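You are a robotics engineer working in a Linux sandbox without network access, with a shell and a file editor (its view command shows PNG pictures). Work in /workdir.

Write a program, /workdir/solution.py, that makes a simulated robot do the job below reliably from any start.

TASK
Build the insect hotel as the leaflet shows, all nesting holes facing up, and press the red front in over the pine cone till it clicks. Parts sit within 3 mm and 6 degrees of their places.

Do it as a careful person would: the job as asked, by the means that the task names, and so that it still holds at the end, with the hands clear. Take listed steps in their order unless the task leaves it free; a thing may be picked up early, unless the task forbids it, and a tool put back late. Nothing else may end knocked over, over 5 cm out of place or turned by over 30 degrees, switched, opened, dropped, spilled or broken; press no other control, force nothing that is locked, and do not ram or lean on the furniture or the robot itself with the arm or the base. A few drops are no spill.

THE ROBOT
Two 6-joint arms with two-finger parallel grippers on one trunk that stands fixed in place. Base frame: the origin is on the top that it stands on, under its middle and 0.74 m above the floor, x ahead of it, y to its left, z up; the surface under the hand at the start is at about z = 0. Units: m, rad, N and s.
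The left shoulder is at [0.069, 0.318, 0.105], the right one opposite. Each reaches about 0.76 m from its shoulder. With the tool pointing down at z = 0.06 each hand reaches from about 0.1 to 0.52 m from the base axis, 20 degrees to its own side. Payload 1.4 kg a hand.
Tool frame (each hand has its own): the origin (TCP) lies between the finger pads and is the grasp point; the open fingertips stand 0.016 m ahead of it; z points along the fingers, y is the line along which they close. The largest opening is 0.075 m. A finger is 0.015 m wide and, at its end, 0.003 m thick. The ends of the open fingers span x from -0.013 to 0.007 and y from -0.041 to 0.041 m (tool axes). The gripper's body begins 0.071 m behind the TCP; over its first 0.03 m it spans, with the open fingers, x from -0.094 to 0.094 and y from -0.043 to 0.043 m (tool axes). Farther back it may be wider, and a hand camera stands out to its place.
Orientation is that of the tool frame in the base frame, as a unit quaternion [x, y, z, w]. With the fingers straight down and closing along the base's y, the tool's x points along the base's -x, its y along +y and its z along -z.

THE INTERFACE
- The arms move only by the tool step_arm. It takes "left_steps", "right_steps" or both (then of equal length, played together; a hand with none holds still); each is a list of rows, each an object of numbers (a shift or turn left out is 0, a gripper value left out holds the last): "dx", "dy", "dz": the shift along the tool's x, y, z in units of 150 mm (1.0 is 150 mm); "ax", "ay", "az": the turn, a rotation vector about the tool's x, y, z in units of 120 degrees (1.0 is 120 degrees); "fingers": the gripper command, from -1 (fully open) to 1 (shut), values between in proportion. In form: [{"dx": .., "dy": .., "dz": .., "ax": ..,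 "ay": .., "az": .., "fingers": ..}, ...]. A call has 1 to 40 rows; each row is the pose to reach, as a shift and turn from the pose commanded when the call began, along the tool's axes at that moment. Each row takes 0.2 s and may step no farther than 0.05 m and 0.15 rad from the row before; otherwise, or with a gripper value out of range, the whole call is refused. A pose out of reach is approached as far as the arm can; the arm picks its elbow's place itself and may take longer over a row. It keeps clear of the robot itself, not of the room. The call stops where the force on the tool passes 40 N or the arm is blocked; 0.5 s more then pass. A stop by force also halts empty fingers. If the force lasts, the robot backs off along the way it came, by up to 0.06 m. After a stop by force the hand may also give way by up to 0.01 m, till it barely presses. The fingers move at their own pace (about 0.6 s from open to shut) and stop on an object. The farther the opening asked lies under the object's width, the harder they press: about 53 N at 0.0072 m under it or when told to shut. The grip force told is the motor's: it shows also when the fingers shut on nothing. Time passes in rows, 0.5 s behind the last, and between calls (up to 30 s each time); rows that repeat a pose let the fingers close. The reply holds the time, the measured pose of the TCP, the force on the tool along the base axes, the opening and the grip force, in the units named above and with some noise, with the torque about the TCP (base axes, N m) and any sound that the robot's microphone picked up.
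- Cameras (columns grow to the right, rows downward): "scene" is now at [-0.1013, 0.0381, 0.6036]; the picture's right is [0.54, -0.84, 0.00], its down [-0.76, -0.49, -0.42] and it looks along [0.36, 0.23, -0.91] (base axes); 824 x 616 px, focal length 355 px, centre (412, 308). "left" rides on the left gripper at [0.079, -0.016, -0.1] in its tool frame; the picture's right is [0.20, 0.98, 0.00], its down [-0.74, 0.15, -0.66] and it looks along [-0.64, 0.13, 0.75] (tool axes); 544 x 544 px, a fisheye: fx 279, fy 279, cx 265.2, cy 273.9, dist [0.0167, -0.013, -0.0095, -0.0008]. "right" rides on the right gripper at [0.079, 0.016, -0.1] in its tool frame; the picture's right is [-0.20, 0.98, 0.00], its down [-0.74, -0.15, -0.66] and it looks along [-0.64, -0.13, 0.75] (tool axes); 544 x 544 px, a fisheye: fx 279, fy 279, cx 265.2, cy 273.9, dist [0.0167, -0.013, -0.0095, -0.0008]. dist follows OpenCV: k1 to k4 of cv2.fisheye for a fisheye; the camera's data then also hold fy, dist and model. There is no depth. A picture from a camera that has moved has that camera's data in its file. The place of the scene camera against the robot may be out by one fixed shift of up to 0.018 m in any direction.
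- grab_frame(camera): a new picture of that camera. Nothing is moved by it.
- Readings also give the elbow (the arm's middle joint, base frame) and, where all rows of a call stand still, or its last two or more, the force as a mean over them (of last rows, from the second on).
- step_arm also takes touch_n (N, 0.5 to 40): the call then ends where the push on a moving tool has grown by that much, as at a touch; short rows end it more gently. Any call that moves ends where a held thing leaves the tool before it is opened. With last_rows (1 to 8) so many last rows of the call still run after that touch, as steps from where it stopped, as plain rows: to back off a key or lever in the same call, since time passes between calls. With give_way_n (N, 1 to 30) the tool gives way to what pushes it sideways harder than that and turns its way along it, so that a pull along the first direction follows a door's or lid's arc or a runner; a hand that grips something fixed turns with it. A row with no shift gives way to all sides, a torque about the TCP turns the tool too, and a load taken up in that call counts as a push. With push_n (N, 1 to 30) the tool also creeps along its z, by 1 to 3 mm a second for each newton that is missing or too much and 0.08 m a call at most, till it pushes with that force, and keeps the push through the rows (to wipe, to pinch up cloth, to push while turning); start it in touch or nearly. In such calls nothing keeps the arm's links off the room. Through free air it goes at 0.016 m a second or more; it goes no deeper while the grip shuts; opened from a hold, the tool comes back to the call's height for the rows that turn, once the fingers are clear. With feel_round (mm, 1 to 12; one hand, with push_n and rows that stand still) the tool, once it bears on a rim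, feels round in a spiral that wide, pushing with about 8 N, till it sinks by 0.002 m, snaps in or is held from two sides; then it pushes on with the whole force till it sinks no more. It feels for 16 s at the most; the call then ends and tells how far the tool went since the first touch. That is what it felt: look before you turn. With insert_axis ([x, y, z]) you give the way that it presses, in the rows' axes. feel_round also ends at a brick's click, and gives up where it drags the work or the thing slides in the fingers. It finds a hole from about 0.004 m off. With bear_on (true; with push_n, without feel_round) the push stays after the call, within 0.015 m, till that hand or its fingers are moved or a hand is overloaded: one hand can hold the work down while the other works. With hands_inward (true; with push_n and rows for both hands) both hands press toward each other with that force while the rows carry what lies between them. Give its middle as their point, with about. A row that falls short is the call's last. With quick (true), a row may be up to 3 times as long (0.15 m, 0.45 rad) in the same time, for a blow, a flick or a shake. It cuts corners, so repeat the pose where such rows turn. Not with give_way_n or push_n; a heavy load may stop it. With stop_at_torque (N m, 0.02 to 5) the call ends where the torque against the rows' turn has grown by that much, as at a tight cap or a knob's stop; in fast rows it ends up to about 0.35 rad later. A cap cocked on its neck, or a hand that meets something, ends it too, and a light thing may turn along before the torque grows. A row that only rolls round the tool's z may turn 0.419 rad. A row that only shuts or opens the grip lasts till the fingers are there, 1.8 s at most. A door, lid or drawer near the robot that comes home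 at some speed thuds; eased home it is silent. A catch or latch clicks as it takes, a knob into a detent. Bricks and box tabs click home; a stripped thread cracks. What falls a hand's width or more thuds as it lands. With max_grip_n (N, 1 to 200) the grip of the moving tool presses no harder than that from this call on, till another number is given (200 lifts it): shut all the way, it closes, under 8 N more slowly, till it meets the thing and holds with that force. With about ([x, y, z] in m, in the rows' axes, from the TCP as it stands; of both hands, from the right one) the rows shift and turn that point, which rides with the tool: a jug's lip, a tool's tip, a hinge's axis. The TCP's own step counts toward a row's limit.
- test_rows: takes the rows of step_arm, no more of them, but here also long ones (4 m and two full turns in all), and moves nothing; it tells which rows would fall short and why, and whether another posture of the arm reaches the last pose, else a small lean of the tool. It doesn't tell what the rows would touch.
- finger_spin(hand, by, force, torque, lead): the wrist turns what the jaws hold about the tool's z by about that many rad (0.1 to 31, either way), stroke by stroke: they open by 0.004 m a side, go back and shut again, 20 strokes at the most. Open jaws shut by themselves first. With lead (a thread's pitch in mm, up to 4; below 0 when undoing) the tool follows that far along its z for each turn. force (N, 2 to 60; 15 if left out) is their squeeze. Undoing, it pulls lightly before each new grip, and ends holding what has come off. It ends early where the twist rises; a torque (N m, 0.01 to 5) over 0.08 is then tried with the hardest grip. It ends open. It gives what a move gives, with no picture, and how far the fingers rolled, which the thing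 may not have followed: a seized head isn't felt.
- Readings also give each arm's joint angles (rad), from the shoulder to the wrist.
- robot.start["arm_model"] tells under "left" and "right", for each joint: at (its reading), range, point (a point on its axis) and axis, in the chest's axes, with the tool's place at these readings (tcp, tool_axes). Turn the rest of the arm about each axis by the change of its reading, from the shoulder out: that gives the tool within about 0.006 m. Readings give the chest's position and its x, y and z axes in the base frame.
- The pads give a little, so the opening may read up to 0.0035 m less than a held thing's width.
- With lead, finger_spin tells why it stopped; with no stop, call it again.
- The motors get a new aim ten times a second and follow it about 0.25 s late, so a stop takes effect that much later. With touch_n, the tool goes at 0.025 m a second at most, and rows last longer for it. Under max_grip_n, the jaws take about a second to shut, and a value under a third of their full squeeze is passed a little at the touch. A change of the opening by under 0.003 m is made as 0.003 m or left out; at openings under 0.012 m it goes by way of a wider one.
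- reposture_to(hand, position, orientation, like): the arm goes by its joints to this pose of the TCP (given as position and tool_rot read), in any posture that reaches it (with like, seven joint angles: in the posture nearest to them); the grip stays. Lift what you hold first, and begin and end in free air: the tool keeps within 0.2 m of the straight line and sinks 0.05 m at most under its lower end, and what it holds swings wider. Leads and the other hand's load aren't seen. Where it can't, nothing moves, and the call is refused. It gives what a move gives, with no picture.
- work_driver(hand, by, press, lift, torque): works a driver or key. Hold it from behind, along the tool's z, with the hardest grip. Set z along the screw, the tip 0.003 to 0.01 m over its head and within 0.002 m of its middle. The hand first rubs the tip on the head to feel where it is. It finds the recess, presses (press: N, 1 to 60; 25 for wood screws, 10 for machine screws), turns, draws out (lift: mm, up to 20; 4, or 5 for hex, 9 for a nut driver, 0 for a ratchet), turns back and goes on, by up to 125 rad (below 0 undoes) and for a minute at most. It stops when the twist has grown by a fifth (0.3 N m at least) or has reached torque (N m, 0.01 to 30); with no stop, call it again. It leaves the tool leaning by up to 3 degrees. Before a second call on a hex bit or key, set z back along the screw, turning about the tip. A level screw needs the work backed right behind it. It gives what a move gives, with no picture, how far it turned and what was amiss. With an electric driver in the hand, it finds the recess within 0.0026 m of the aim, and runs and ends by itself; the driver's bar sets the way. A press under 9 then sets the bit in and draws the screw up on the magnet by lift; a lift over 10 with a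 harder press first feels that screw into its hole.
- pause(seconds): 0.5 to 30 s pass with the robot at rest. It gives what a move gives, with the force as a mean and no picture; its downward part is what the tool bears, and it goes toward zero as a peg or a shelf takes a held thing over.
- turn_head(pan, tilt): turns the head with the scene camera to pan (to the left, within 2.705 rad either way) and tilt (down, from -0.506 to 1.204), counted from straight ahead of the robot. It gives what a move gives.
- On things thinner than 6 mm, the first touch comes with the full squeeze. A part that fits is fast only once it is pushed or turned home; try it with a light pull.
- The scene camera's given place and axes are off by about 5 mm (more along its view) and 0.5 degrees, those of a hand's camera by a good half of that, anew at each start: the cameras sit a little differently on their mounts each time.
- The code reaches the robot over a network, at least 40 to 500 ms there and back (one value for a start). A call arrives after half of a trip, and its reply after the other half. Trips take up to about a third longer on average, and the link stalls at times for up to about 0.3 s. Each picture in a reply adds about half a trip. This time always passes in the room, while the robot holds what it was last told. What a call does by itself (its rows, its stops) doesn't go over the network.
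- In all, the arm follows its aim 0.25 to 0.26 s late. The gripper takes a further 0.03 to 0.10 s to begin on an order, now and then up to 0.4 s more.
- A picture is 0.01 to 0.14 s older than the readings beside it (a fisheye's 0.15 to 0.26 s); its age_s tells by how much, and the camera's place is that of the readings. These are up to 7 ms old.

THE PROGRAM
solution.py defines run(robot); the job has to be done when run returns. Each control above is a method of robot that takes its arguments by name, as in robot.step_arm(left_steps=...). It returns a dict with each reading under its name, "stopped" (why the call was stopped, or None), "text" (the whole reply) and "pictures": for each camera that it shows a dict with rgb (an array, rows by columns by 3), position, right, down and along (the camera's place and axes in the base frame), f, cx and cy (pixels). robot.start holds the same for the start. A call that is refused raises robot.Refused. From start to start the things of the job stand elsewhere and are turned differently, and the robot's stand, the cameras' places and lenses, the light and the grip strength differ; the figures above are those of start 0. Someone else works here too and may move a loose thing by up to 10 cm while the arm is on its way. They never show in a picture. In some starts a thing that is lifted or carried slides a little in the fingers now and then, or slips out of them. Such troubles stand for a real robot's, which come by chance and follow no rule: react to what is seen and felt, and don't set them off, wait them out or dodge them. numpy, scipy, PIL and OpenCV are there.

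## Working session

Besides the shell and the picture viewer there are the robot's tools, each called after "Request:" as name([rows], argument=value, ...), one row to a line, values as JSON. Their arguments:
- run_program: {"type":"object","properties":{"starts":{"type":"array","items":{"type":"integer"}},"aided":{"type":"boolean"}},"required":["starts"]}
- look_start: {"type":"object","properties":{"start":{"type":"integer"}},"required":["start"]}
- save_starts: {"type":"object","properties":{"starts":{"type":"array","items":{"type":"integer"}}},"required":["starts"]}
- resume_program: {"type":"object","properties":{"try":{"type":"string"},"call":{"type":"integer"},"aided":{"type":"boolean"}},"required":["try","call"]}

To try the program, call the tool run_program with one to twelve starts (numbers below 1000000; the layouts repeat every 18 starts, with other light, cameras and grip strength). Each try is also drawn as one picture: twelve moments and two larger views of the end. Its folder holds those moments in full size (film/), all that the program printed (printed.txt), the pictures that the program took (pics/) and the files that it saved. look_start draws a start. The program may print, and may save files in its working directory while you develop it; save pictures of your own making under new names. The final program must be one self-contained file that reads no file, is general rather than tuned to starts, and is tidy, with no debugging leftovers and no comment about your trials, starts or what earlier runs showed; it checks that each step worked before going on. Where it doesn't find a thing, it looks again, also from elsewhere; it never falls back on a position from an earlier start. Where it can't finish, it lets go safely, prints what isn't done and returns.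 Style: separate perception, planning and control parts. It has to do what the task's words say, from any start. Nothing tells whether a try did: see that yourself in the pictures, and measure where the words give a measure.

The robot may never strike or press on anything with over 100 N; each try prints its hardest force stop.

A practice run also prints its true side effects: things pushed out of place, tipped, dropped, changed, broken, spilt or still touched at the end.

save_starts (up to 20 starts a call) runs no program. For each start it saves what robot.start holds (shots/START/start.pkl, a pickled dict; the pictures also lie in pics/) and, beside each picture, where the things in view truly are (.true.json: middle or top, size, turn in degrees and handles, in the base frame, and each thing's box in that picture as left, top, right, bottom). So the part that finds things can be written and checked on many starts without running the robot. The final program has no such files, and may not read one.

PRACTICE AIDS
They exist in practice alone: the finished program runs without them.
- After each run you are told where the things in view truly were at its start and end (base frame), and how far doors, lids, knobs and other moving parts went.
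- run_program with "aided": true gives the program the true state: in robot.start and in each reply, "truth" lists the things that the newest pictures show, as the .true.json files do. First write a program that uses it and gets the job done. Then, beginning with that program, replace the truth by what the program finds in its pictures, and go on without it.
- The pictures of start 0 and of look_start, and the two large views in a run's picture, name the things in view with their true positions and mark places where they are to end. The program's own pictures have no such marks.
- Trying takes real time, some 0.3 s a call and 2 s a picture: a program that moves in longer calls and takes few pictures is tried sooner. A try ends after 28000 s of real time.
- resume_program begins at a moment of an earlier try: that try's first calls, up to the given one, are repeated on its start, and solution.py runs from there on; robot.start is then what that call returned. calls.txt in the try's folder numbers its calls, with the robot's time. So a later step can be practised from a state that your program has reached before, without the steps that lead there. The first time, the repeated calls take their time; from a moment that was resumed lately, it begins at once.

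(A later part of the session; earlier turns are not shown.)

View /workdir/view/a.png

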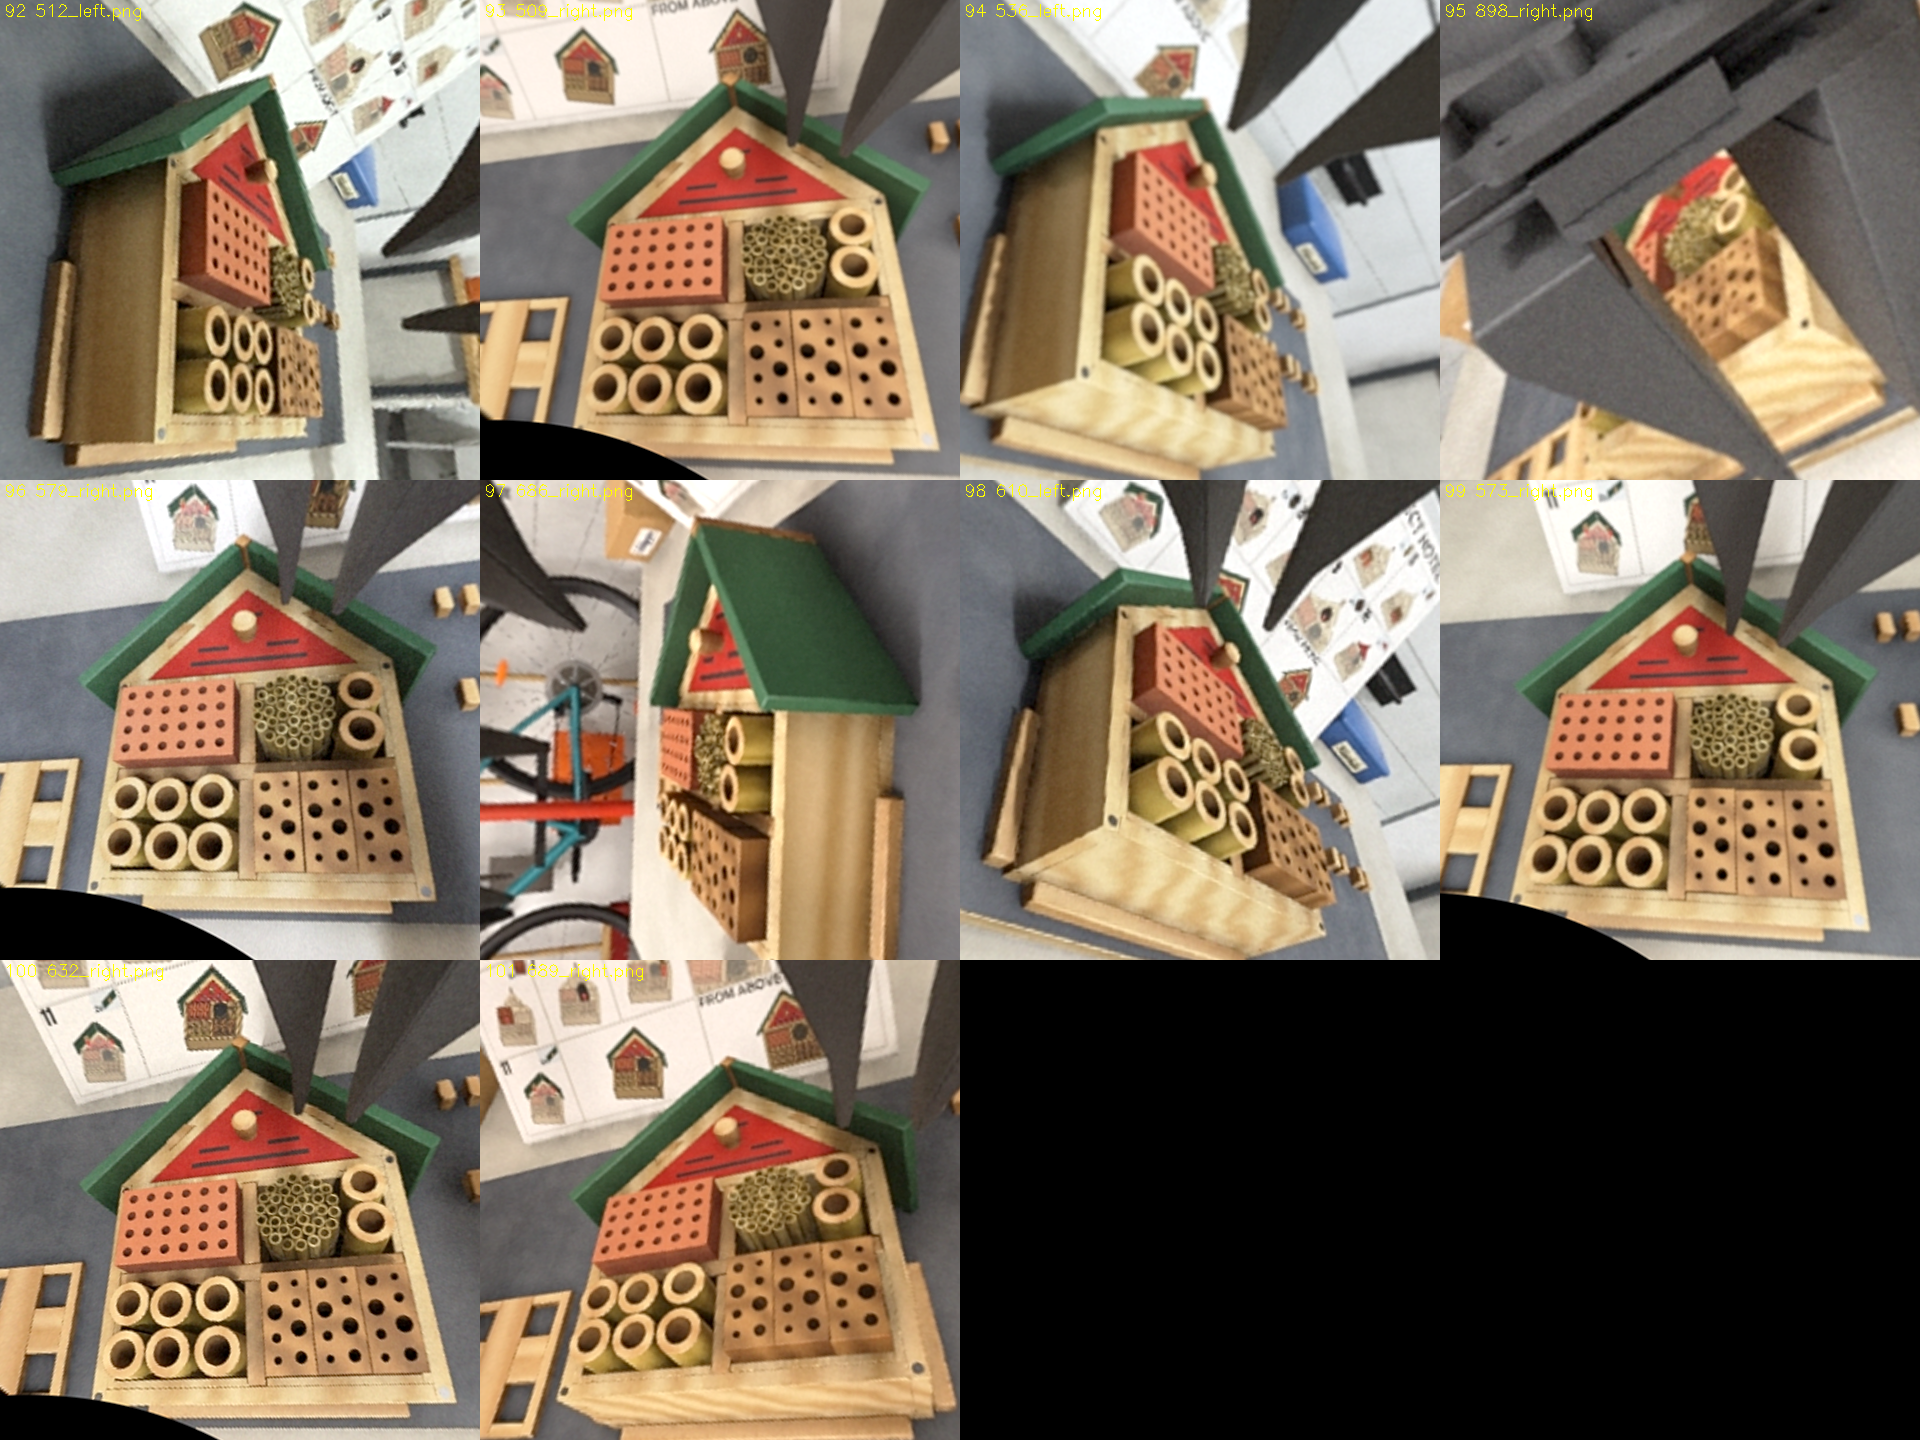

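```bash
cd /workdir; sed -n 95,280p src/b_kit.py; grep -n "def sits_well" -A12 src/c3_scene.py
```

```text
    symmetries about z, `rests` the ways it can lie, the likely ones first. Each of its `grips` is a closing axis,
    the width across it, the point to pinch, a cost and the number of turns of the hand; the tool may
    come from any side. It is carried with a light `squeeze`, so that it isn't flung if it slips.
    `clarity` is the share of its outline that a picture should confirm.
    """

    def __init__(self, name, shape, colour, turns, rests, grips, weight=0.3, squeeze=10, clarity=0.65, scaly=False,
                 first_pitch=0, marks=None, marked_face=(0, 0, 1), lookalikes=(UPRIGHT, UPSIDE_DOWN)):
        self.name, self.shape, self.colour, self.rests, self.squeeze = name, shape, colour, rests, squeeze
        self.weight, self.clarity, self.round = weight, clarity, turns > 2
        self.symmetries = turn(2, np.arange(turns) * 2 * np.pi / turns)
        self.bottom, self.top = shape.corners[:, 2].min(), shape.corners[:, 2].max()
        points = np.random.default_rng(0).uniform(shape.corners.min(axis=0), shape.corners.max(axis=0), (4000, 3))
        points = points[shape.distance(points) < -2.2 * MM]
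        self.inside = points[spread_out(points, 0, 30)]
        self.scaly, self.marks = scaly, marks and [MM * np.array(points) for points in marks]
        self.marked_face, self.lookalikes = marked_face, np.array(lookalikes)
        pitches = np.arange(first_pitch, 360, 10) * DEG
        closing = {0: turn(2, np.pi / 2), 1: np.eye(4), 2: turn(0, np.pi / 2)}
        grasps = [(make_pose(MM * np.array(point)) @ closing[axis] @ turn(2, yaw) @ turn(1, np.pi - pitch) @ inverse(PINCH),
                   width * MM, cost)
                  for axis, width, point, cost, yaws in grips
                  for yaw in np.arange(yaws) * 2 * np.pi / yaws for pitch in pitches]
        points = np.vstack([shape.points, points[:800]])
        grasps = [grasp for grasp in grasps if self._fits_the_hand(points, *grasp[:2])]
        self.grasps, self.widths, self.grasp_costs = (np.array(column) for column in zip(*grasps))
        behind_the_pads = [(20 * MM * side, 0, -5 * MM) for side in SIDES]
        self.at_thin_edge = (self.widths < 9 * MM) & (shape.distance(apply(self.grasps, behind_the_pads)) > 0).all(axis=1)

    def period(self, rest):
        """The turn about the vertical after which the part, resting so, has the same outline."""
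        return 2 * np.pi / len(self.symmetries) if abs(rest[2, 2]) > 0.5 else np.pi * (1 if len(self.shape.solids) == 1 else 2)

    def mismatch(self, poses, reference):
        """Roughly how far the part's outline in these poses lies from that in the reference pose."""
        distance, angle = gap(poses, reference)
        return distance + self.shape.radius * angle

    def _fits_the_hand(self, points, grasp, width):
        points = apply(inverse(grasp), points)
        off_axis = (grasp @ PINCH)[0, 3]
        if self.round and off_axis > MM and grasp[0, 2] > -0.6:
            return False
        return (min(solid.distance(points).min() for solid in (PALM, CAMERA_BOX)) > 8 * MM
                and gripper_shape(round(width + 2 * MM, 3)).distance(points).min() > 0)


def block_shape(xs, ys, holes):
    return Shape([box((-xs / 2, xs / 2), (-ys / 2, ys / 2), (-34, 34))], holes)


def divider_kind(name, length, notch):
    """A divider with its notch in the upper (1) or the lower (-1) half."""
    solids = [box((-length / 2, length / 2), (-4.7, 4.7), (-26 * notch, 0))]
    solids += [box((5 * side, length / 2 * side), (-4.7, 4.7), (0, 26 * notch)) for side in SIDES]
    grips = [(1, 9.4, (x, 0, 10), abs(x) / 60, 1) for x in ((-20, 20, -42, 42) if notch > 0 else (0, -55, 55))]
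    grips += [(2, 52, (x * side, 7, 0), x / 20, 2) for x in (20, length / 2 - 14) for side in SIDES]
    return Kind(name, Shape(solids), (24, 48, 0.17), 2, [UPRIGHT, ON_ITS_FACE, ON_ITS_SIDE], grips, squeeze=14)


def front_shape():
    slots = [(-20, -40, 40), (-9, 13, 34.8), (-9, -34.8, -13), (16.8, -10.8, 10.8)]
    return Shape([prism([(-29, -70), (-29, 70), (41, 0)], -2, 2), prism([(-21, -51), (-21, 51), (30, 0)], -4.7, 0),
                  turned_body([(8, 2), (8, 18)], sides=16)] + [box((x - 1.8, x + 1.8), ys, (0, 2.05)) for x, *ys in slots])


def board_shape():
    return Shape([box((-72.5, 72.5), (-4.3, 4.3), (-39.5, 39.5)),
                  prism([(-9.75, -4.3), (9.75, -4.3), (-13.25, -11.3), (13.25, -11.3)], -31.5, 20)])


BLOCK_HOLES = [(x * side, -5.5 * side, 34, radius) for side in SIDES
               for x, radius in ((-17, 2.6), (-4, 3.6), (8, 2.1), (18, 1.7))]
BRICK_HOLES = [(11.6 * (i - 1.5), 11.6 * (j - 2.5), 34, 2.75) for i in range(4) for j in range(6)]

TUBE = Kind("bamboo tube", Shape([turned_body([(11.8, -34), (11.8, 34)])], [(0, 0, 34, 6.8)]),
            (39, 64, 0.27), 24, [UPRIGHT, ON_ITS_SIDE],
            [(1, 24, (0, 0, 28), 0, 1)] + [(1, 24, (x, 0, 23 * end), x * x / 60, 2) for x in (4, 7) for end in SIDES]
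            + [(2, 68, (2, 0, 0), 2, 2)], squeeze=8,
            marks=[[(radius * np.cos(a), radius * np.sin(a), 34) for a in np.arange(12) * 30 * DEG] for radius in (2, 9)])
BLOCK = Kind("drilled block", block_shape(49, 24, BLOCK_HOLES), (21, 36, 0.27), 2, [UPRIGHT, ON_ITS_SIDE, ON_ITS_FACE],
             [(0, 49, (0, 0, 28), 0, 1), (1, 24, (0, 0, 28), 0, 1)] + [(0, 49, (0, 4, z), 0.3, 2) for z in (22, -22)]
             + [(1, 24, (12 * side, 0, z), 0.4, 1) for side in SIDES for z in (22, -18)] + [(2, 68, (0, 4, 0), 1, 2)],
             marks=[[hole[:3] for hole in BLOCK_HOLES if hole[3] > 2.5], [(x, 0, 34) for x in (-21, -11, 11, 21)]])
BRICK = Kind("nesting brick", block_shape(49, 73, BRICK_HOLES), (10, 23, 0.3), 2, [UPRIGHT, ON_ITS_SIDE, ON_ITS_FACE],
             [(0, 49, (0, 0, 27), 0, 1), (0, 49, (0, 0, 14), 0.3, 1), (2, 68, (0, 0, 0), 1, 2)]
             + [(0, 49, (0, 16 * side, 16), 0.4, 1) for side in SIDES],
             marks=[[hole[:3] for hole in BRICK_HOLES], [(11.6 * i, 11.6 * j, 34) for i in range(-1, 2) for j in range(-2, 3)]],
             lookalikes=turn(0, np.arange(4) * np.pi / 2), weight=3.2, squeeze=30)
BUNDLE = Kind("reed bundle", Shape([turned_body([(23.5, -34), (23.5, 34)])]), (35, 58, 0.25), 24,
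              [UPRIGHT, ON_ITS_SIDE], [(1, 47.5, (0, 0, 27), 0, 1), (1, 47.5, (0, 0, -15), 0.3, 1)], clarity=0.43)
CONE = Kind("pine cone",
            Shape([turned_body([(10, -20.5), (19.3, -14), (21, -4), (18.3, 6), (13.3, 15), (7.7, 20.5)], sides=16)]),
            (10, 38, 0.18), 24, [UPRIGHT, turn(1, 73 * DEG), turn(1, 113 * DEG)], [(1, 41, (0, 0, 0), 0, 1)],
            scaly=True, first_pitch=5)
SHORT_DIVIDER, LONG_DIVIDER = divider_kind("short divider", 117, 1), divider_kind("long divider", 165, -1)
FRONT = Kind("red front", front_shape(), (-16, 9, 0.4), 1, [UPRIGHT], [(1, 16, (0, 0, 15), 0, 12)])
BOARD = Kind("roof board", board_shape(), (80, 170, 0.2), 1,
             [UPRIGHT, ON_ITS_FACE, inverse(ON_ITS_FACE), ON_ITS_SIDE, inverse(ON_ITS_SIDE), UPSIDE_DOWN],
             [(1, 8.6, (x, 0, z), abs(x) / 80, 2) for x, z in ((0, 34), (-35, 28), (35, 28))]
             + [(1, 8.6, (x * side, 0, z), 4, 2) for x, z in ((65, 0), (35, -32)) for side in SIDES]
             + [(0, 26.5, (0, -16, -3), 1, 2), (2, 51.5, (0, -14, -5.75), 1, 2)], squeeze=14, clarity=0.45,
             marks=[[(x, -4.3, 27) for x in (-6, -2, 2, 6)], [(5 * side, -11.3, z) for side in SIDES for z in (-8, 2, 12)]],
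             marked_face=(0, -1, 0), lookalikes=(UPRIGHT, turn(2, np.pi), turn(1, np.pi), UPSIDE_DOWN))
KINDS = [FRONT, BOARD, BRICK, LONG_DIVIDER, SHORT_DIVIDER, BUNDLE, TUBE, BLOCK, CONE]


class Seat:
    """A part's place in the hotel and the way into it.

    The fits are tighter than the arm is exact, so each way in leads a corner of the part (`lead`,
    in the part's axes) into the opening and then slides it along walls or neighbours, against which
    the soft arm gives way. A step of `way` is that corner's shift in x and y, its height over the
    rim, and the part's lean toward x and y and its turn, in degrees. The part ends `depth` under
    the rim; where the fingers find no room it may be let go up to `drop` higher. It may be off by
    `slack` as long as it lacks the neighbours that will push it into place. `hand` is the tool's
    orientation where only one lets the fingers in.
    """

    def __init__(self, kind, x, y, way, lead=None, yaw=0, depth=RIM - FLOOR, drop=0, slack=4.5, hand=None):
        self.kind, self.depth, self.drop, self.slack, self.hand = kind, depth * MM, drop * MM, slack * MM, hand
        self.lead = make_pose(MM * np.array(lead)) if lead else shift(z=kind.bottom)
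        self.pose = level_pose(x * MM, y * MM, (RIM - depth) * MM - self.lead[2, 3], yaw * DEG)
        self.way = np.array([self.step(*step) for step in way])
        self.above = shift(z=20 * MM) @ self.way[0]
        self.home = self.step(way[-1][0] / 2, way[-1][1] / 2, -depth)

    def step(self, x, y, height, lean_x=0, lean_y=0, yaw=0):
        change = [x * MM, y * MM, height * MM + self.depth, -lean_y * DEG, lean_x * DEG, yaw * DEG]
        return self.pose @ nudged(self.lead, change) @ inverse(self.lead)


def divider_seat(kind, length, yaw):
    """One end, turned so that an edge leads, slides along the wall into its groove. Then the other end seeks its own."""
    way = [(9, -4, 4, -7, 0, 10), (9, -4, -5, -7, 0, 10), (-2, -4, -5, -7, 0, 10), (-2, 7, -5, -7, 0, 10),
           (-7, 2, -5, -7, 0, 6), (-7, -3, -5, -6), (-6, 0, -5, 1), (-6, 0, -5, 1, 0, 3.5), (-6, 0, -5, 1, 0, -3.5),
           (-5, 0, -7, 1), (-3, 3 if yaw else -3, -16)]
    return Seat(kind, 0, 0, way, (-length / 2, 0, -26), yaw)


def corner_tube_seat(far, left):
    way = [(-3 * far, -19 * left, 5), (-3 * far, -19 * left, -12), (2 * far, -14 * left, -12),
           (3 * far, 4 * left, -14)]
    return Seat(TUBE, -29.85 + 12.55 * far, 41.85 + 24.75 * left, way, drop=20)


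def block_seat(place):
    """Each block but the first comes in along the one before it, with its lower edge against it."""
    aside, lean = (-5, 3) if place else (5, 0)
    way = [(4, 5, 4, -11, lean), (4, aside, 4, -11, lean), (4, aside, -5, -11, lean), (-7, aside, -5, -11, lean),
           (-5, aside, -15, 0, lean), (-2, -4, -15)]
    return Seat(BLOCK, -29.85, -66.6 + 24.5 * place, way, (-24.5, 0, -34), drop=20)


def board_seat(side):
    """The board finds the roof wall and the ridge post, then its key slides over into the groove."""
    eave = -side
    way = [(4 * eave, 6, 3.5), (-5 * eave, -5, 3.5), (-4 * eave, -5, -4.5, 8 * eave), (10 * eave, -6, -4.5, 8 * eave),
           (9 * eave, -7, -5, 6 * eave, 0, 1.5), (9 * eave, -7, -6, 6 * eave, 0, -1.5), (6 * eave, -5, -9), (0, -3, -16)]
    return Seat(BOARD, *along_roof(side, DOVETAIL, -4.5), way, (13 * eave, -11, -31.5), -90 + 45 * side)


SEATS = [
    divider_seat(SHORT_DIVIDER, 117, 0),
    divider_seat(LONG_DIVIDER, 165, 90),
    *[corner_tube_seat(far, left) for left in SIDES for far in SIDES],
    Seat(TUBE, -42.4, 41.85, [(12.5, 0, 5), (12.5, 0, -12), (-4, 0, -14)], drop=20),
    Seat(TUBE, -17.3, 41.85, [(13, 0, 5), (-5, 0, 5), (-4, 0, -14)], drop=20),
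    *[block_seat(place) for place in range(3)],
    Seat(BRICK, 29.85, 41.85,
         [(4, -4, 4, -12, 9), (4, -4, -6, -12, 9), (-8, 4, -6, -12, 9), (-5, 8, -6, -12, 9), (-7, 7, -8, -3, 2), (-4, 4, -16)],
         (-24.5, 36.5, -34), drop=20),
    Seat(BUNDLE, 29.85, -29.4, [(6, -5, 4, -15), (6, -5, -8, -15), (-4, -5, -8, -15), (-5, -5, -16), (0, 5, -16)],
         (-23.5, 0, -34), drop=20),
    Seat(TUBE, 17.3, -66.6, [(3, -6, 5), (3, 3, 5), (3, 3, -12), (-4, -4, -14)], drop=20),
    Seat(TUBE, 42.4, -66.6, [(6, -6, 5), (-5, 5, 5), (-5, 5, -12), (0, -4, -14)], drop=20),
    Seat(CONE, 96, 0, [(0, 0, 5), (0, 0, -14)], drop=13, slack=3.5, hand=turn(1, 155 * DEG)),
    Seat(FRONT, 96.3, 0, [(-5, 0, 4, 10), (-5, 0, -4, 10), (6, 4, -4, 10), (7, -4, -4, 10), (7, 0, -4, 8),
                          (7, 0, -4, 2, 0, 1.5), (7, 0, -4, -1, 0, -1.5), (4, 0, -5)], (41, 0, -2), depth=3.3),
    board_seat(1),
    board_seat(-1),
]
94:    def sits_well(self, thing, pose):
95-        """Whether a part in this pose would be in its seat."""
96-        error = inverse(self.hotel @ thing.seat.pose) @ pose
97-        return np.linalg.norm(error[:2, 3]) < thing.seat.slack and error[2, 3] < 4 * MM and error[2, 2] > np.cos(8 * DEG)
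98-
99-    def empty_seats(self):
100-        return [seat for seat in SEATS if not any(thing.seat is seat for thing in self.things)]
101-
102-    def loose(self, kind=None):
103-        return [thing for thing in self.things if not thing.seat and kind in (None, thing.kind)]
104-
105-    def missing(self, kind):
106-        return sum(seat.kind is kind for seat in SEATS) - sum(thing.kind is kind for thing in self.things)
```

View /workdir/runs/030_start95/film.png

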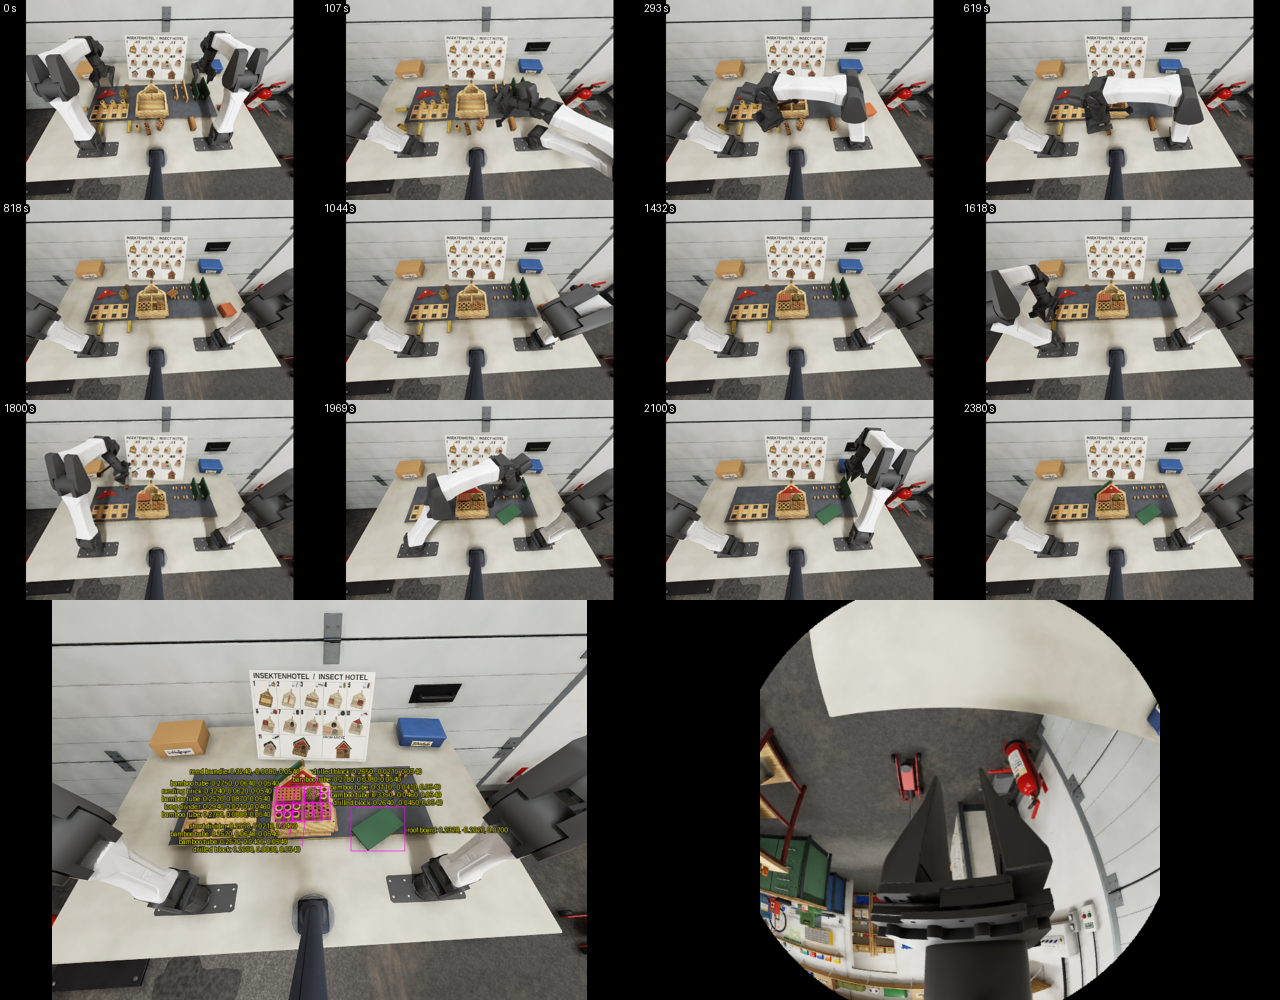

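```bash
cd /workdir
for s in 94 95 97 101; do echo == $s; awk '/SEATED reed/{p=1} p' runs/030_start$s/log.txt | grep -E "SEATED (reed|bamboo|pine|red f)|reached|start \[|LEG" | cut -c1-190 | awk '/LEG (pine|red|roof)/{q=1} !q || /SEATED (reed|bamboo)/' | head -42; done
```

```text
== 94
 316 1132 SEATED reed bundle 0.564 [-0.6 0.4 -1.7 -14.0 17.4 -2.1]  93
 316 1133 LEG bamboo tube left <158.2 435.6 35.8 yaw16.2 lean-0.3,-1.8> grasp <154.8 436.3 71.0 yaw150.6 lean17.7,-7.8 DOWN> to None
 329 1167   start [-0.65 -0.40 0.02] room -1.83
 330 1173   reached [-1.4 -1.4 37.7] [-4.3 -3.9 38.0] [6.5 -9.6 6.7] [1.2, 0.0, 0.5]
 331 1179   reached [-0.12 -0.47 2.09] [-2.00 -2.00 1.82] [3.1 -4.7 2.9] [0.0, -0.7, 0.1]
 331 1179   reached [-0.12 -0.47 2.09] [-2.00 -2.00 1.82] [3.1 -4.7 2.9] [0.0, -0.7, 0.1]
 331 1179   reached [-0.12 -0.47 2.09] [-2.00 -2.00 1.82] [3.1 -4.7 2.9] [0.0, -0.7, 0.1]
 331 1179   reached [-0.12 -0.47 2.09] [-2.00 -2.00 1.82] [3.1 -4.7 2.9] [0.0, -0.7, 0.1]
 334 1184 SEATED bamboo tube 0.767 [-0.1 -0.1 -0.1 -4.2 -8.0 0.5]  98
 338 1223 LEG bamboo tube left <391.5 570.3 11.1 yaw62.0 lean-0.0,89.5 LYING> grasp <391.5 595.8 19.0 yaw-90.0 lean0.3,10.5 DOWN> to <84.0 617.0 11.8 yaw180.0 lean-90.0,0.0 LYING>
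 355 1267 LEG bamboo tube left <84.0 617.0 11.8 yaw180.0 lean-90.0,0.0 LYING> grasp <52.9 617.0 19.2 yaw-0.0 lean30.0,-0.0 DOWN> to None
 368 1308   start [0.66 -0.79 -0.38] room -16.7
 369 1321   reached [1.6 -0.2 39.0] [0.2 -3.9 38.0] [13.9 -10.7 7.1] [-1.7, 0.6, -0.8]
 370 1325   reached [1.5 0.0 17.6] [0.0 -2.0 16.7] [9.5 -4.6 7.6] [0.1, -0.6, -0.8]
 370 1325   reached [1.5 0.0 17.6] [0.0 -2.0 16.7] [9.5 -4.6 7.6] [0.1, -0.6, -0.8]
 370 1325   reached [1.5 0.0 17.6] [0.0 -2.0 16.7] [9.5 -4.6 7.6] [0.1, -0.6, -0.8]
 370 1325   reached [1.5 0.0 17.6] [0.0 -2.0 16.7] [9.5 -4.6 7.6] [0.1, -0.6, -0.8]
 373 1330 SEATED bamboo tube 0.706 [-0.7 -0.1 -1.1 -13.7 43.9 0.9]  109
 375 1337 SEATED bamboo tube 0.574 [-1.8 0.2 0.0 6.4 -3.8 -1.4]  110
 493 1735 SEATED reed bundle 0.732 [-0.2 0.7 -0.4 -7.4 -8.3 -0.4]  141
 493 1735 SEATED bamboo tube 0.715 [-1.45 -0.49 -1.35 -0.56 1.26 -0.59]  141
 493 1735 SEATED bamboo tube 0.832 [0.0 1.9 -1.6 -3.5 -0.6 -0.0]  141
 493 1735 SEATED bamboo tube 0.78 [-0.9 0.5 -1.7 2.7 15.2 2.2]  141
 493 1735 SEATED bamboo tube 0.974 [-0.4 0.2 -1.7 8.5 -8.9 1.7]  141
 493 1736 SEATED bamboo tube 0.843 [1.1 8.4 -5.4 201.5 -15.0 -101.2]  141
 495 1742 SEATED bamboo tube 0.605 [-0.5 0.5 0.1 10.7 22.8 2.9]  142
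 495 1743 SEATED bamboo tube 0.871 [-2.0 2.1 0.4 36.1 1.5 -2.3]  142
 495 1743 SEATED bamboo tube 0.815 [-2.3 2.8 0.4 50.9 48.0 -0.0]  142
 495 1743 SEATED bamboo tube 0.833 [-0.3 -0.1 0.6 -7.3 -5.5 -1.9]  142
== 95
 506 1701 SEATED reed bundle 0.631 [-1.9 -0.6 -0.7 19.5 28.8 -2.3]  148
 516 1744 LEG bamboo tube left <155.2 324.4 12.4 yaw-174.4 lean89.7,0.3 LYING> grasp <180.0 324.6 24.2 yaw-179.7 lean-20.1,-0.1 DOWN> to <400.9 204.9 23.8 yaw90.0 lean0.0,90.0 LYING>
 551 1860 LEG bamboo tube right <165.3 160.7 12.6 yaw129.0 lean-88.1,-1.9 LYING> grasp <137.6 156.3 25.7 yaw173.2 lean29.3,14.2 DOWN> to None
 569 1897   start [-0.78 -0.51 -3.09] room -13.9
 572 1906   reached [-0.6 -2.1 40.0] [-4.2 -3.9 38.0] [4.3 -13.2 -0.5] [0.9, 0.6, -0.8]
 573 1910   reached [-0.1 -0.2 17.9] [-2.0 -2.0 13.9] [7.1 1.7 -6.0] [-0.4, -0.3, 0.2]
 573 1910   reached [-0.1 -0.2 17.9] [-2.0 -2.0 13.9] [7.1 1.7 -6.0] [-0.4, -0.3, 0.2]
 573 1910   reached [-0.1 -0.2 17.9] [-2.0 -2.0 13.9] [7.1 1.7 -6.0] [-0.4, -0.3, 0.2]
 573 1910   reached [-0.1 -0.2 17.9] [-2.0 -2.0 13.9] [7.1 1.7 -6.0] [-0.4, -0.3, 0.2]
 576 1914 SEATED bamboo tube 0.936 [-0.3 2.1 0.1 -19.1 -7.0 -0.5]  167
 579 1953 LEG bamboo tube left <166.3 362.7 14.6 yaw75.8 lean-78.1,-3.3 LYING> grasp <189.6 363.7 31.0 yaw-175.6 lean-18.7,0.7 DOWN> to <249.8 489.3 11.8 yaw-30.0 lean60.0,-30.0 LYING>
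 598 1993 LEG bamboo tube left <249.8 489.3 11.8 yaw-120.0 lean60.0,-30.0 LYING> grasp <275.6 474.4 19.7 yaw150.0 lean-17.2,9.8 DOWN> to None
 620 2031 LEG bamboo tube left <251.7 486.2 12.3 yaw168.3 lean59.8,-30.2 LYING> grasp <277.5 471.2 19.9 yaw149.7 lean-17.7,10.0 DOWN> to None
 633 2061   start [0.44 -0.63 -0.88] room -17.3
 634 2072   reached [0.5 -0.5 39.4] [0.1 -4.0 38.0] [10.2 -5.0 6.9] [-0.4, 1.7, -0.4]
 635 2076   reached [1.4 -0.0 18.4] [0.0 -2.0 17.3] [6.4 -9.9 4.2] [0.1, -0.2, 0.8]
 635 2076   reached [1.4 -0.0 18.4] [0.0 -2.0 17.3] [6.4 -9.9 4.2] [0.1, -0.2, 0.8]
 635 2076   reached [1.4 -0.0 18.4] [0.0 -2.0 17.3] [6.4 -9.9 4.2] [0.1, -0.2, 0.8]
 635 2076   reached [1.4 -0.0 18.4] [0.0 -2.0 17.3] [6.4 -9.9 4.2] [0.1, -0.2, 0.8]
 638 2081 SEATED bamboo tube 0.785 [0.1 1.2 0.0 -16.0 16.9 -0.2]  185
 642 2091 SEATED bamboo tube 0.867 [-2.6 0.0 0.1 -2.8 3.7 2.5]  186
== 97
 387 1351 SEATED reed bundle 0.642 [-1.3 0.3 -1.8 18.4 11.0 -2.2]  116
 391 1407 LEG bamboo tube left <257.6 657.9 12.3 yaw109.7 lean-3.6,86.4 LYING> grasp <256.1 683.4 20.3 yaw-86.5 lean-0.9,10.7 DOWN> to <76.4 704.6 11.8 yaw180.0 lean-90.0,0.0 LYING>
 407 1449 LEG bamboo tube left <76.4 704.6 11.8 yaw180.0 lean-90.0,0.0 LYING> grasp <45.3 704.6 19.2 yaw-0.0 lean30.0,-0.0 DOWN> to None
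 421 1496   start [0.42 -0.06 -0.26] room -6.72
 422 1502   reached [-0.1 -0.7 40.5] [-4.2 -4.0 38.0] [12.2 -14.0 7.4] [0.9, 0.7, 0.0]
 423 1511   reached [2.1 0.6 9.3] [-2.0 -2.0 6.7] [11.1 -20.0 3.1] [0.4, 1.0, -0.2]
 423 1511   reached [2.1 0.6 9.3] [-2.0 -2.0 6.7] [11.1 -20.0 3.1] [0.4, 1.0, -0.2]
 423 1511   reached [2.1 0.6 9.3] [-2.0 -2.0 6.7] [11.1 -20.0 3.1] [0.4, 1.0, -0.2]
 423 1511   reached [2.1 0.6 9.3] [-2.0 -2.0 6.7] [11.1 -20.0 3.1] [0.4, 1.0, -0.2]
 426 1519 SEATED bamboo tube 0.681 [-0.1 0.3 -0.7 -14.4 13.2 -0.3]  127
 428 1526 SEATED bamboo tube 0.745 [-0.3 0.5 -0.3 12.2 2.4 1.9]  128
 433 1569 LEG bamboo tube left <514.5 553.7 11.3 yaw-41.0 lean89.6,-0.4 LYING> grasp <486.6 553.9 21.7 yaw179.7 lean30.1,-0.3 DOWN> to <227.0 -255.3 11.8 yaw-60.0 lean30.0,-60.0 LYING>
 451 1628 LEG bamboo tube right <227.0 -255.3 11.8 yaw-60.0 lean30.0,-60.0 LYING> grasp <242.6 -282.3 19.2 yaw120.0 lean-14.5,25.7 DOWN> to None
 469 1680   start [-2.2 0.2 -3.2] room -17.7
 473 1697   reached [0.3 2.1 42.8] [-0.0 -4.2 38.0] [21.4 -4.9 9.2] [0.3, 2.2, -0.1]
 474 1703   reached [0.6 3.0 25.5] [0.0 -2.0 17.7] [23.8 -6.6 8.7] [0.2, 0.7, 0.5]
 475 1723   reached [0.8 2.9 24.8] [0.0 -2.0 17.7] [22.4 -4.3 8.3] [0.0, -0.2, 0.0]
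 476 1742   reached [0.1 2.3 23.0] [0.0 -2.0 17.7] [19.4 4.2 9.4] [-0.5, -0.1, -1.0]
 477 1759   reached [0.0 1.9 24.2] [0.0 -2.0 17.7] [16.7 1.5 12.3] [-0.7, -1.3, -0.3]
 482 1776   start [-2.26 -0.31 -1.65] room -16.7
 485 1791   reached [-0.8 2.1 40.6] [-0.1 -4.1 38.0] [16.5 -3.5 14.9] [0.4, 1.7, 0.0]
 486 1797   reached [-0.4 3.3 22.1] [-0.0 -2.0 16.7] [16.9 -5.3 12.7] [-0.3, -0.1, 0.6]
 487 1814   reached [-0.8 3.4 22.2] [-0.0 -2.0 16.7] [15.7 -4.8 9.5] [-0.2, -0.4, 0.6]
 488 1832   reached [-0.9 3.5 21.9] [-0.0 -2.0 16.7] [15.8 -4.8 9.5] [-0.5, -0.7, -0.1]
 489 1849   reached [-0.4 3.4 22.3] [-0.0 -2.0 16.7] [21.9 -6.4 9.6] [-0.3, -1.5, -0.2]
 494 1859   start [-2.72 0.59 -1.14] room -17.7
 496 1870   reached [-1.0 2.1 40.3] [-0.1 -4.1 38.0] [18.7 -4.5 9.8] [0.9, 1.7, 0.4]
 497 1875   reached [-0.9 3.0 22.5] [-0.0 -2.0 17.7] [18.6 -0.6 12.2] [1.0, 1.1, -0.4]
 498 1890   reached [-2.1 3.6 20.9] [-0.0 -2.0 17.7] [22.5 -0.3 13.5] [-0.3, -0.9, 0.1]
 498 1890   reached [-2.1 3.6 20.9] [-0.0 -2.0 17.7] [22.5 -0.3 13.5] [-0.3, -0.9, 0.1]
 498 1890   reached [-2.1 3.6 20.9] [-0.0 -2.0 17.7] [22.5 -0.3 13.5] [-0.3, -0.9, 0.1]
 501 1895 SEATED bamboo tube 0.69 [-1.8 0.6 -0.2 -14.0 5.2 -0.1]  141
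 506 1908 SEATED bamboo tube 0.729 [-2.09 0.09 0.02 -1.86 -2.96 -0.75]  142
 638 2278 SEATED reed bundle 0.732 [-1.3 0.5 -2.1 -12.2 5.4 5.6]  178
 638 2278 SEATED bamboo tube 0.753 [-1.3 -0.1 -1.1 11.6 -11.3 0.0]  178
 638 2278 SEATED bamboo tube 0.652 [1.1 0.6 0.4 -9.4 23.9 -0.3]  178
 641 2289 SEATED bamboo tube 0.721 [-0.1 3.0 0.6 -1.0 -4.4 -0.3]  179
 641 2290 SEATED bamboo tube 0.836 [-1.0 1.2 0.3 55.3 -32.8 -0.7]  179
 641 2290 SEATED bamboo tube 0.893 [-1.6 0.2 -0.3 15.8 24.8 -0.9]  179
 641 2290 SEATED bamboo tube 0.747 [-0.3 0.7 -0.1 12.4 0.9 -5.2]  179
 641 2290 SEATED bamboo tube 0.811 [-0.1 -0.5 -0.4 -7.6 -10.2 -0.1]  179
 641 2290 SEATED bamboo tube 0.811 [-0.6 0.4 -0.5 -0.1 2.5 -3.7]  179
== 101
 360 1276 SEATED reed bundle 0.575 [-0.5 1.2 -1.3 16.7 35.1 1.7]  101
 368 1337 LEG bamboo tube left <514.0 378.0 23.7 yaw12.5 lean67.5,-0.7> grasp <486.1 377.3 24.8 yaw178.2 lean32.4,4.6 DOWN> to <343.0 603.7 11.8 yaw0.0 lean90.0,0.0 LYING>
 390 1417 LEG bamboo tube left <348.5 598.7 8.2 yaw-151.9 lean88.9,1.0 LYING> grasp <324.6 598.3 20.5 yaw-179.0 lean-0.5,-0.3 DOWN> to <250.4 -85.9 23.8 yaw180.0 lean-90.0,0.0 LYING>
 408 1473 LEG bamboo tube right <250.4 -85.9 23.8 yaw180.0 lean-90.0,0.0 LYING> grasp <218.1 -85.9 30.6 yaw-0.0 lean40.0,-0.0 DOWN> to None
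 426 1524   start [0.91 0.69 1.18] room -7.87
 427 1530   reached [-0.7 0.7 39.9] [-4.1 -4.0 38.0] [9.9 -16.3 3.3] [1.6, 2.5, 0.3]
 428 1537   reached [-1.0 1.8 11.3] [-2.0 -2.0 7.9] [10.9 -9.3 5.4] [-2.1, 0.3, -0.8]
 428 1537   reached [-1.0 1.8 11.3] [-2.0 -2.0 7.9] [10.9 -9.3 5.4] [-2.1, 0.3, -0.8]
 428 1537   reached [-1.0 1.8 11.3] [-2.0 -2.0 7.9] [10.9 -9.3 5.4] [-2.1, 0.3, -0.8]
 428 1537   reached [-1.0 1.8 11.3] [-2.0 -2.0 7.9] [10.9 -9.3 5.4] [-2.1, 0.3, -0.8]
 431 1543 SEATED bamboo tube 0.898 [-0.3 0.6 0.1 12.5 -2.7 -0.5]  120
 434 1554 SEATED bamboo tube 0.837 [-0.3 0.8 0.1 13.4 -4.9 -0.9]  121
 446 1621 LEG bamboo tube left <153.1 344.9 12.3 yaw49.4 lean-89.1,0.9 LYING> grasp <176.6 347.6 24.0 yaw176.5 lean-10.2,-14.5 DOWN> to <178.0 604.4 11.8 yaw180.0 lean-90.0,0.0 LYING>
 463 1665 LEG bamboo tube left <178.0 604.4 11.8 yaw90.0 lean-90.0,0.0 LYING> grasp <146.9 604.4 19.2 yaw-0.0 lean30.0,0.0 DOWN> to None
 477 1712   start [0.67 0.20 0.32] room -16.1
 478 1722   reached [1.8 -1.0 38.8] [0.0 -3.9 38.0] [10.2 -7.5 4.4] [0.6, 0.9, 0.0]
 479 1726   reached [0.9 -0.3 16.3] [-0.0 -2.0 16.1] [2.9 -2.1 4.6] [-0.6, 0.4, 0.0]
 479 1726   reached [0.9 -0.3 16.3] [-0.0 -2.0 16.1] [2.9 -2.1 4.6] [-0.6, 0.4, 0.0]
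 479 1726   reached [0.9 -0.3 16.3] [-0.0 -2.0 16.1] [2.9 -2.1 4.6] [-0.6, 0.4, 0.0]
 479 1726   reached [0.9 -0.3 16.3] [-0.0 -2.0 16.1] [2.9 -2.1 4.6] [-0.6, 0.4, 0.0]
 482 1732 SEATED bamboo tube 0.612 [-0.3 0.8 -0.3 21.9 -15.4 0.3]  134
 484 1741 SEATED bamboo tube 0.722 [-1.9 0.8 0.1 23.6 -13.5 2.0]  135
 637 2161 SEATED reed bundle 0.638 [0.5 -0.3 -0.6 -42.8 -22.1 1.5]  176
 637 2161 SEATED bamboo tube 0.975 [-4.2 0.9 -0.8 -15.3 59.0 1.4]  176
 637 2161 SEATED bamboo tube 0.609 [-2.0 -0.5 -1.9 7.0 22.3 -3.4]  176
 637 2161 SEATED bamboo tube 0.91 [-0.6 -1.9 -1.5 -37.5 17.2 -0.5]  176
 637 2161 SEATED bamboo tube 0.678 [-0.9 1.3 -1.9 -8.2 -4.5 1.9]  176
 637 2161 SEATED bamboo tube 0.853 [-3.7 -0.0 -1.0 -18.4 49.2 1.6]  176
 637 2161 SEATED bamboo tube 0.714 [-1.3 -0.1 -2.4 -11.7 0.5 0.5]  176
 637 2161 SEATED bamboo tube 0.681 [-1.9 -0.3 -1.1 9.6 -17.1 0.4]  176
 637 2162 SEATED bamboo tube 0.739 [-0.4 -0.7 -1.6 0.2 -13.7 1.0]  176
```

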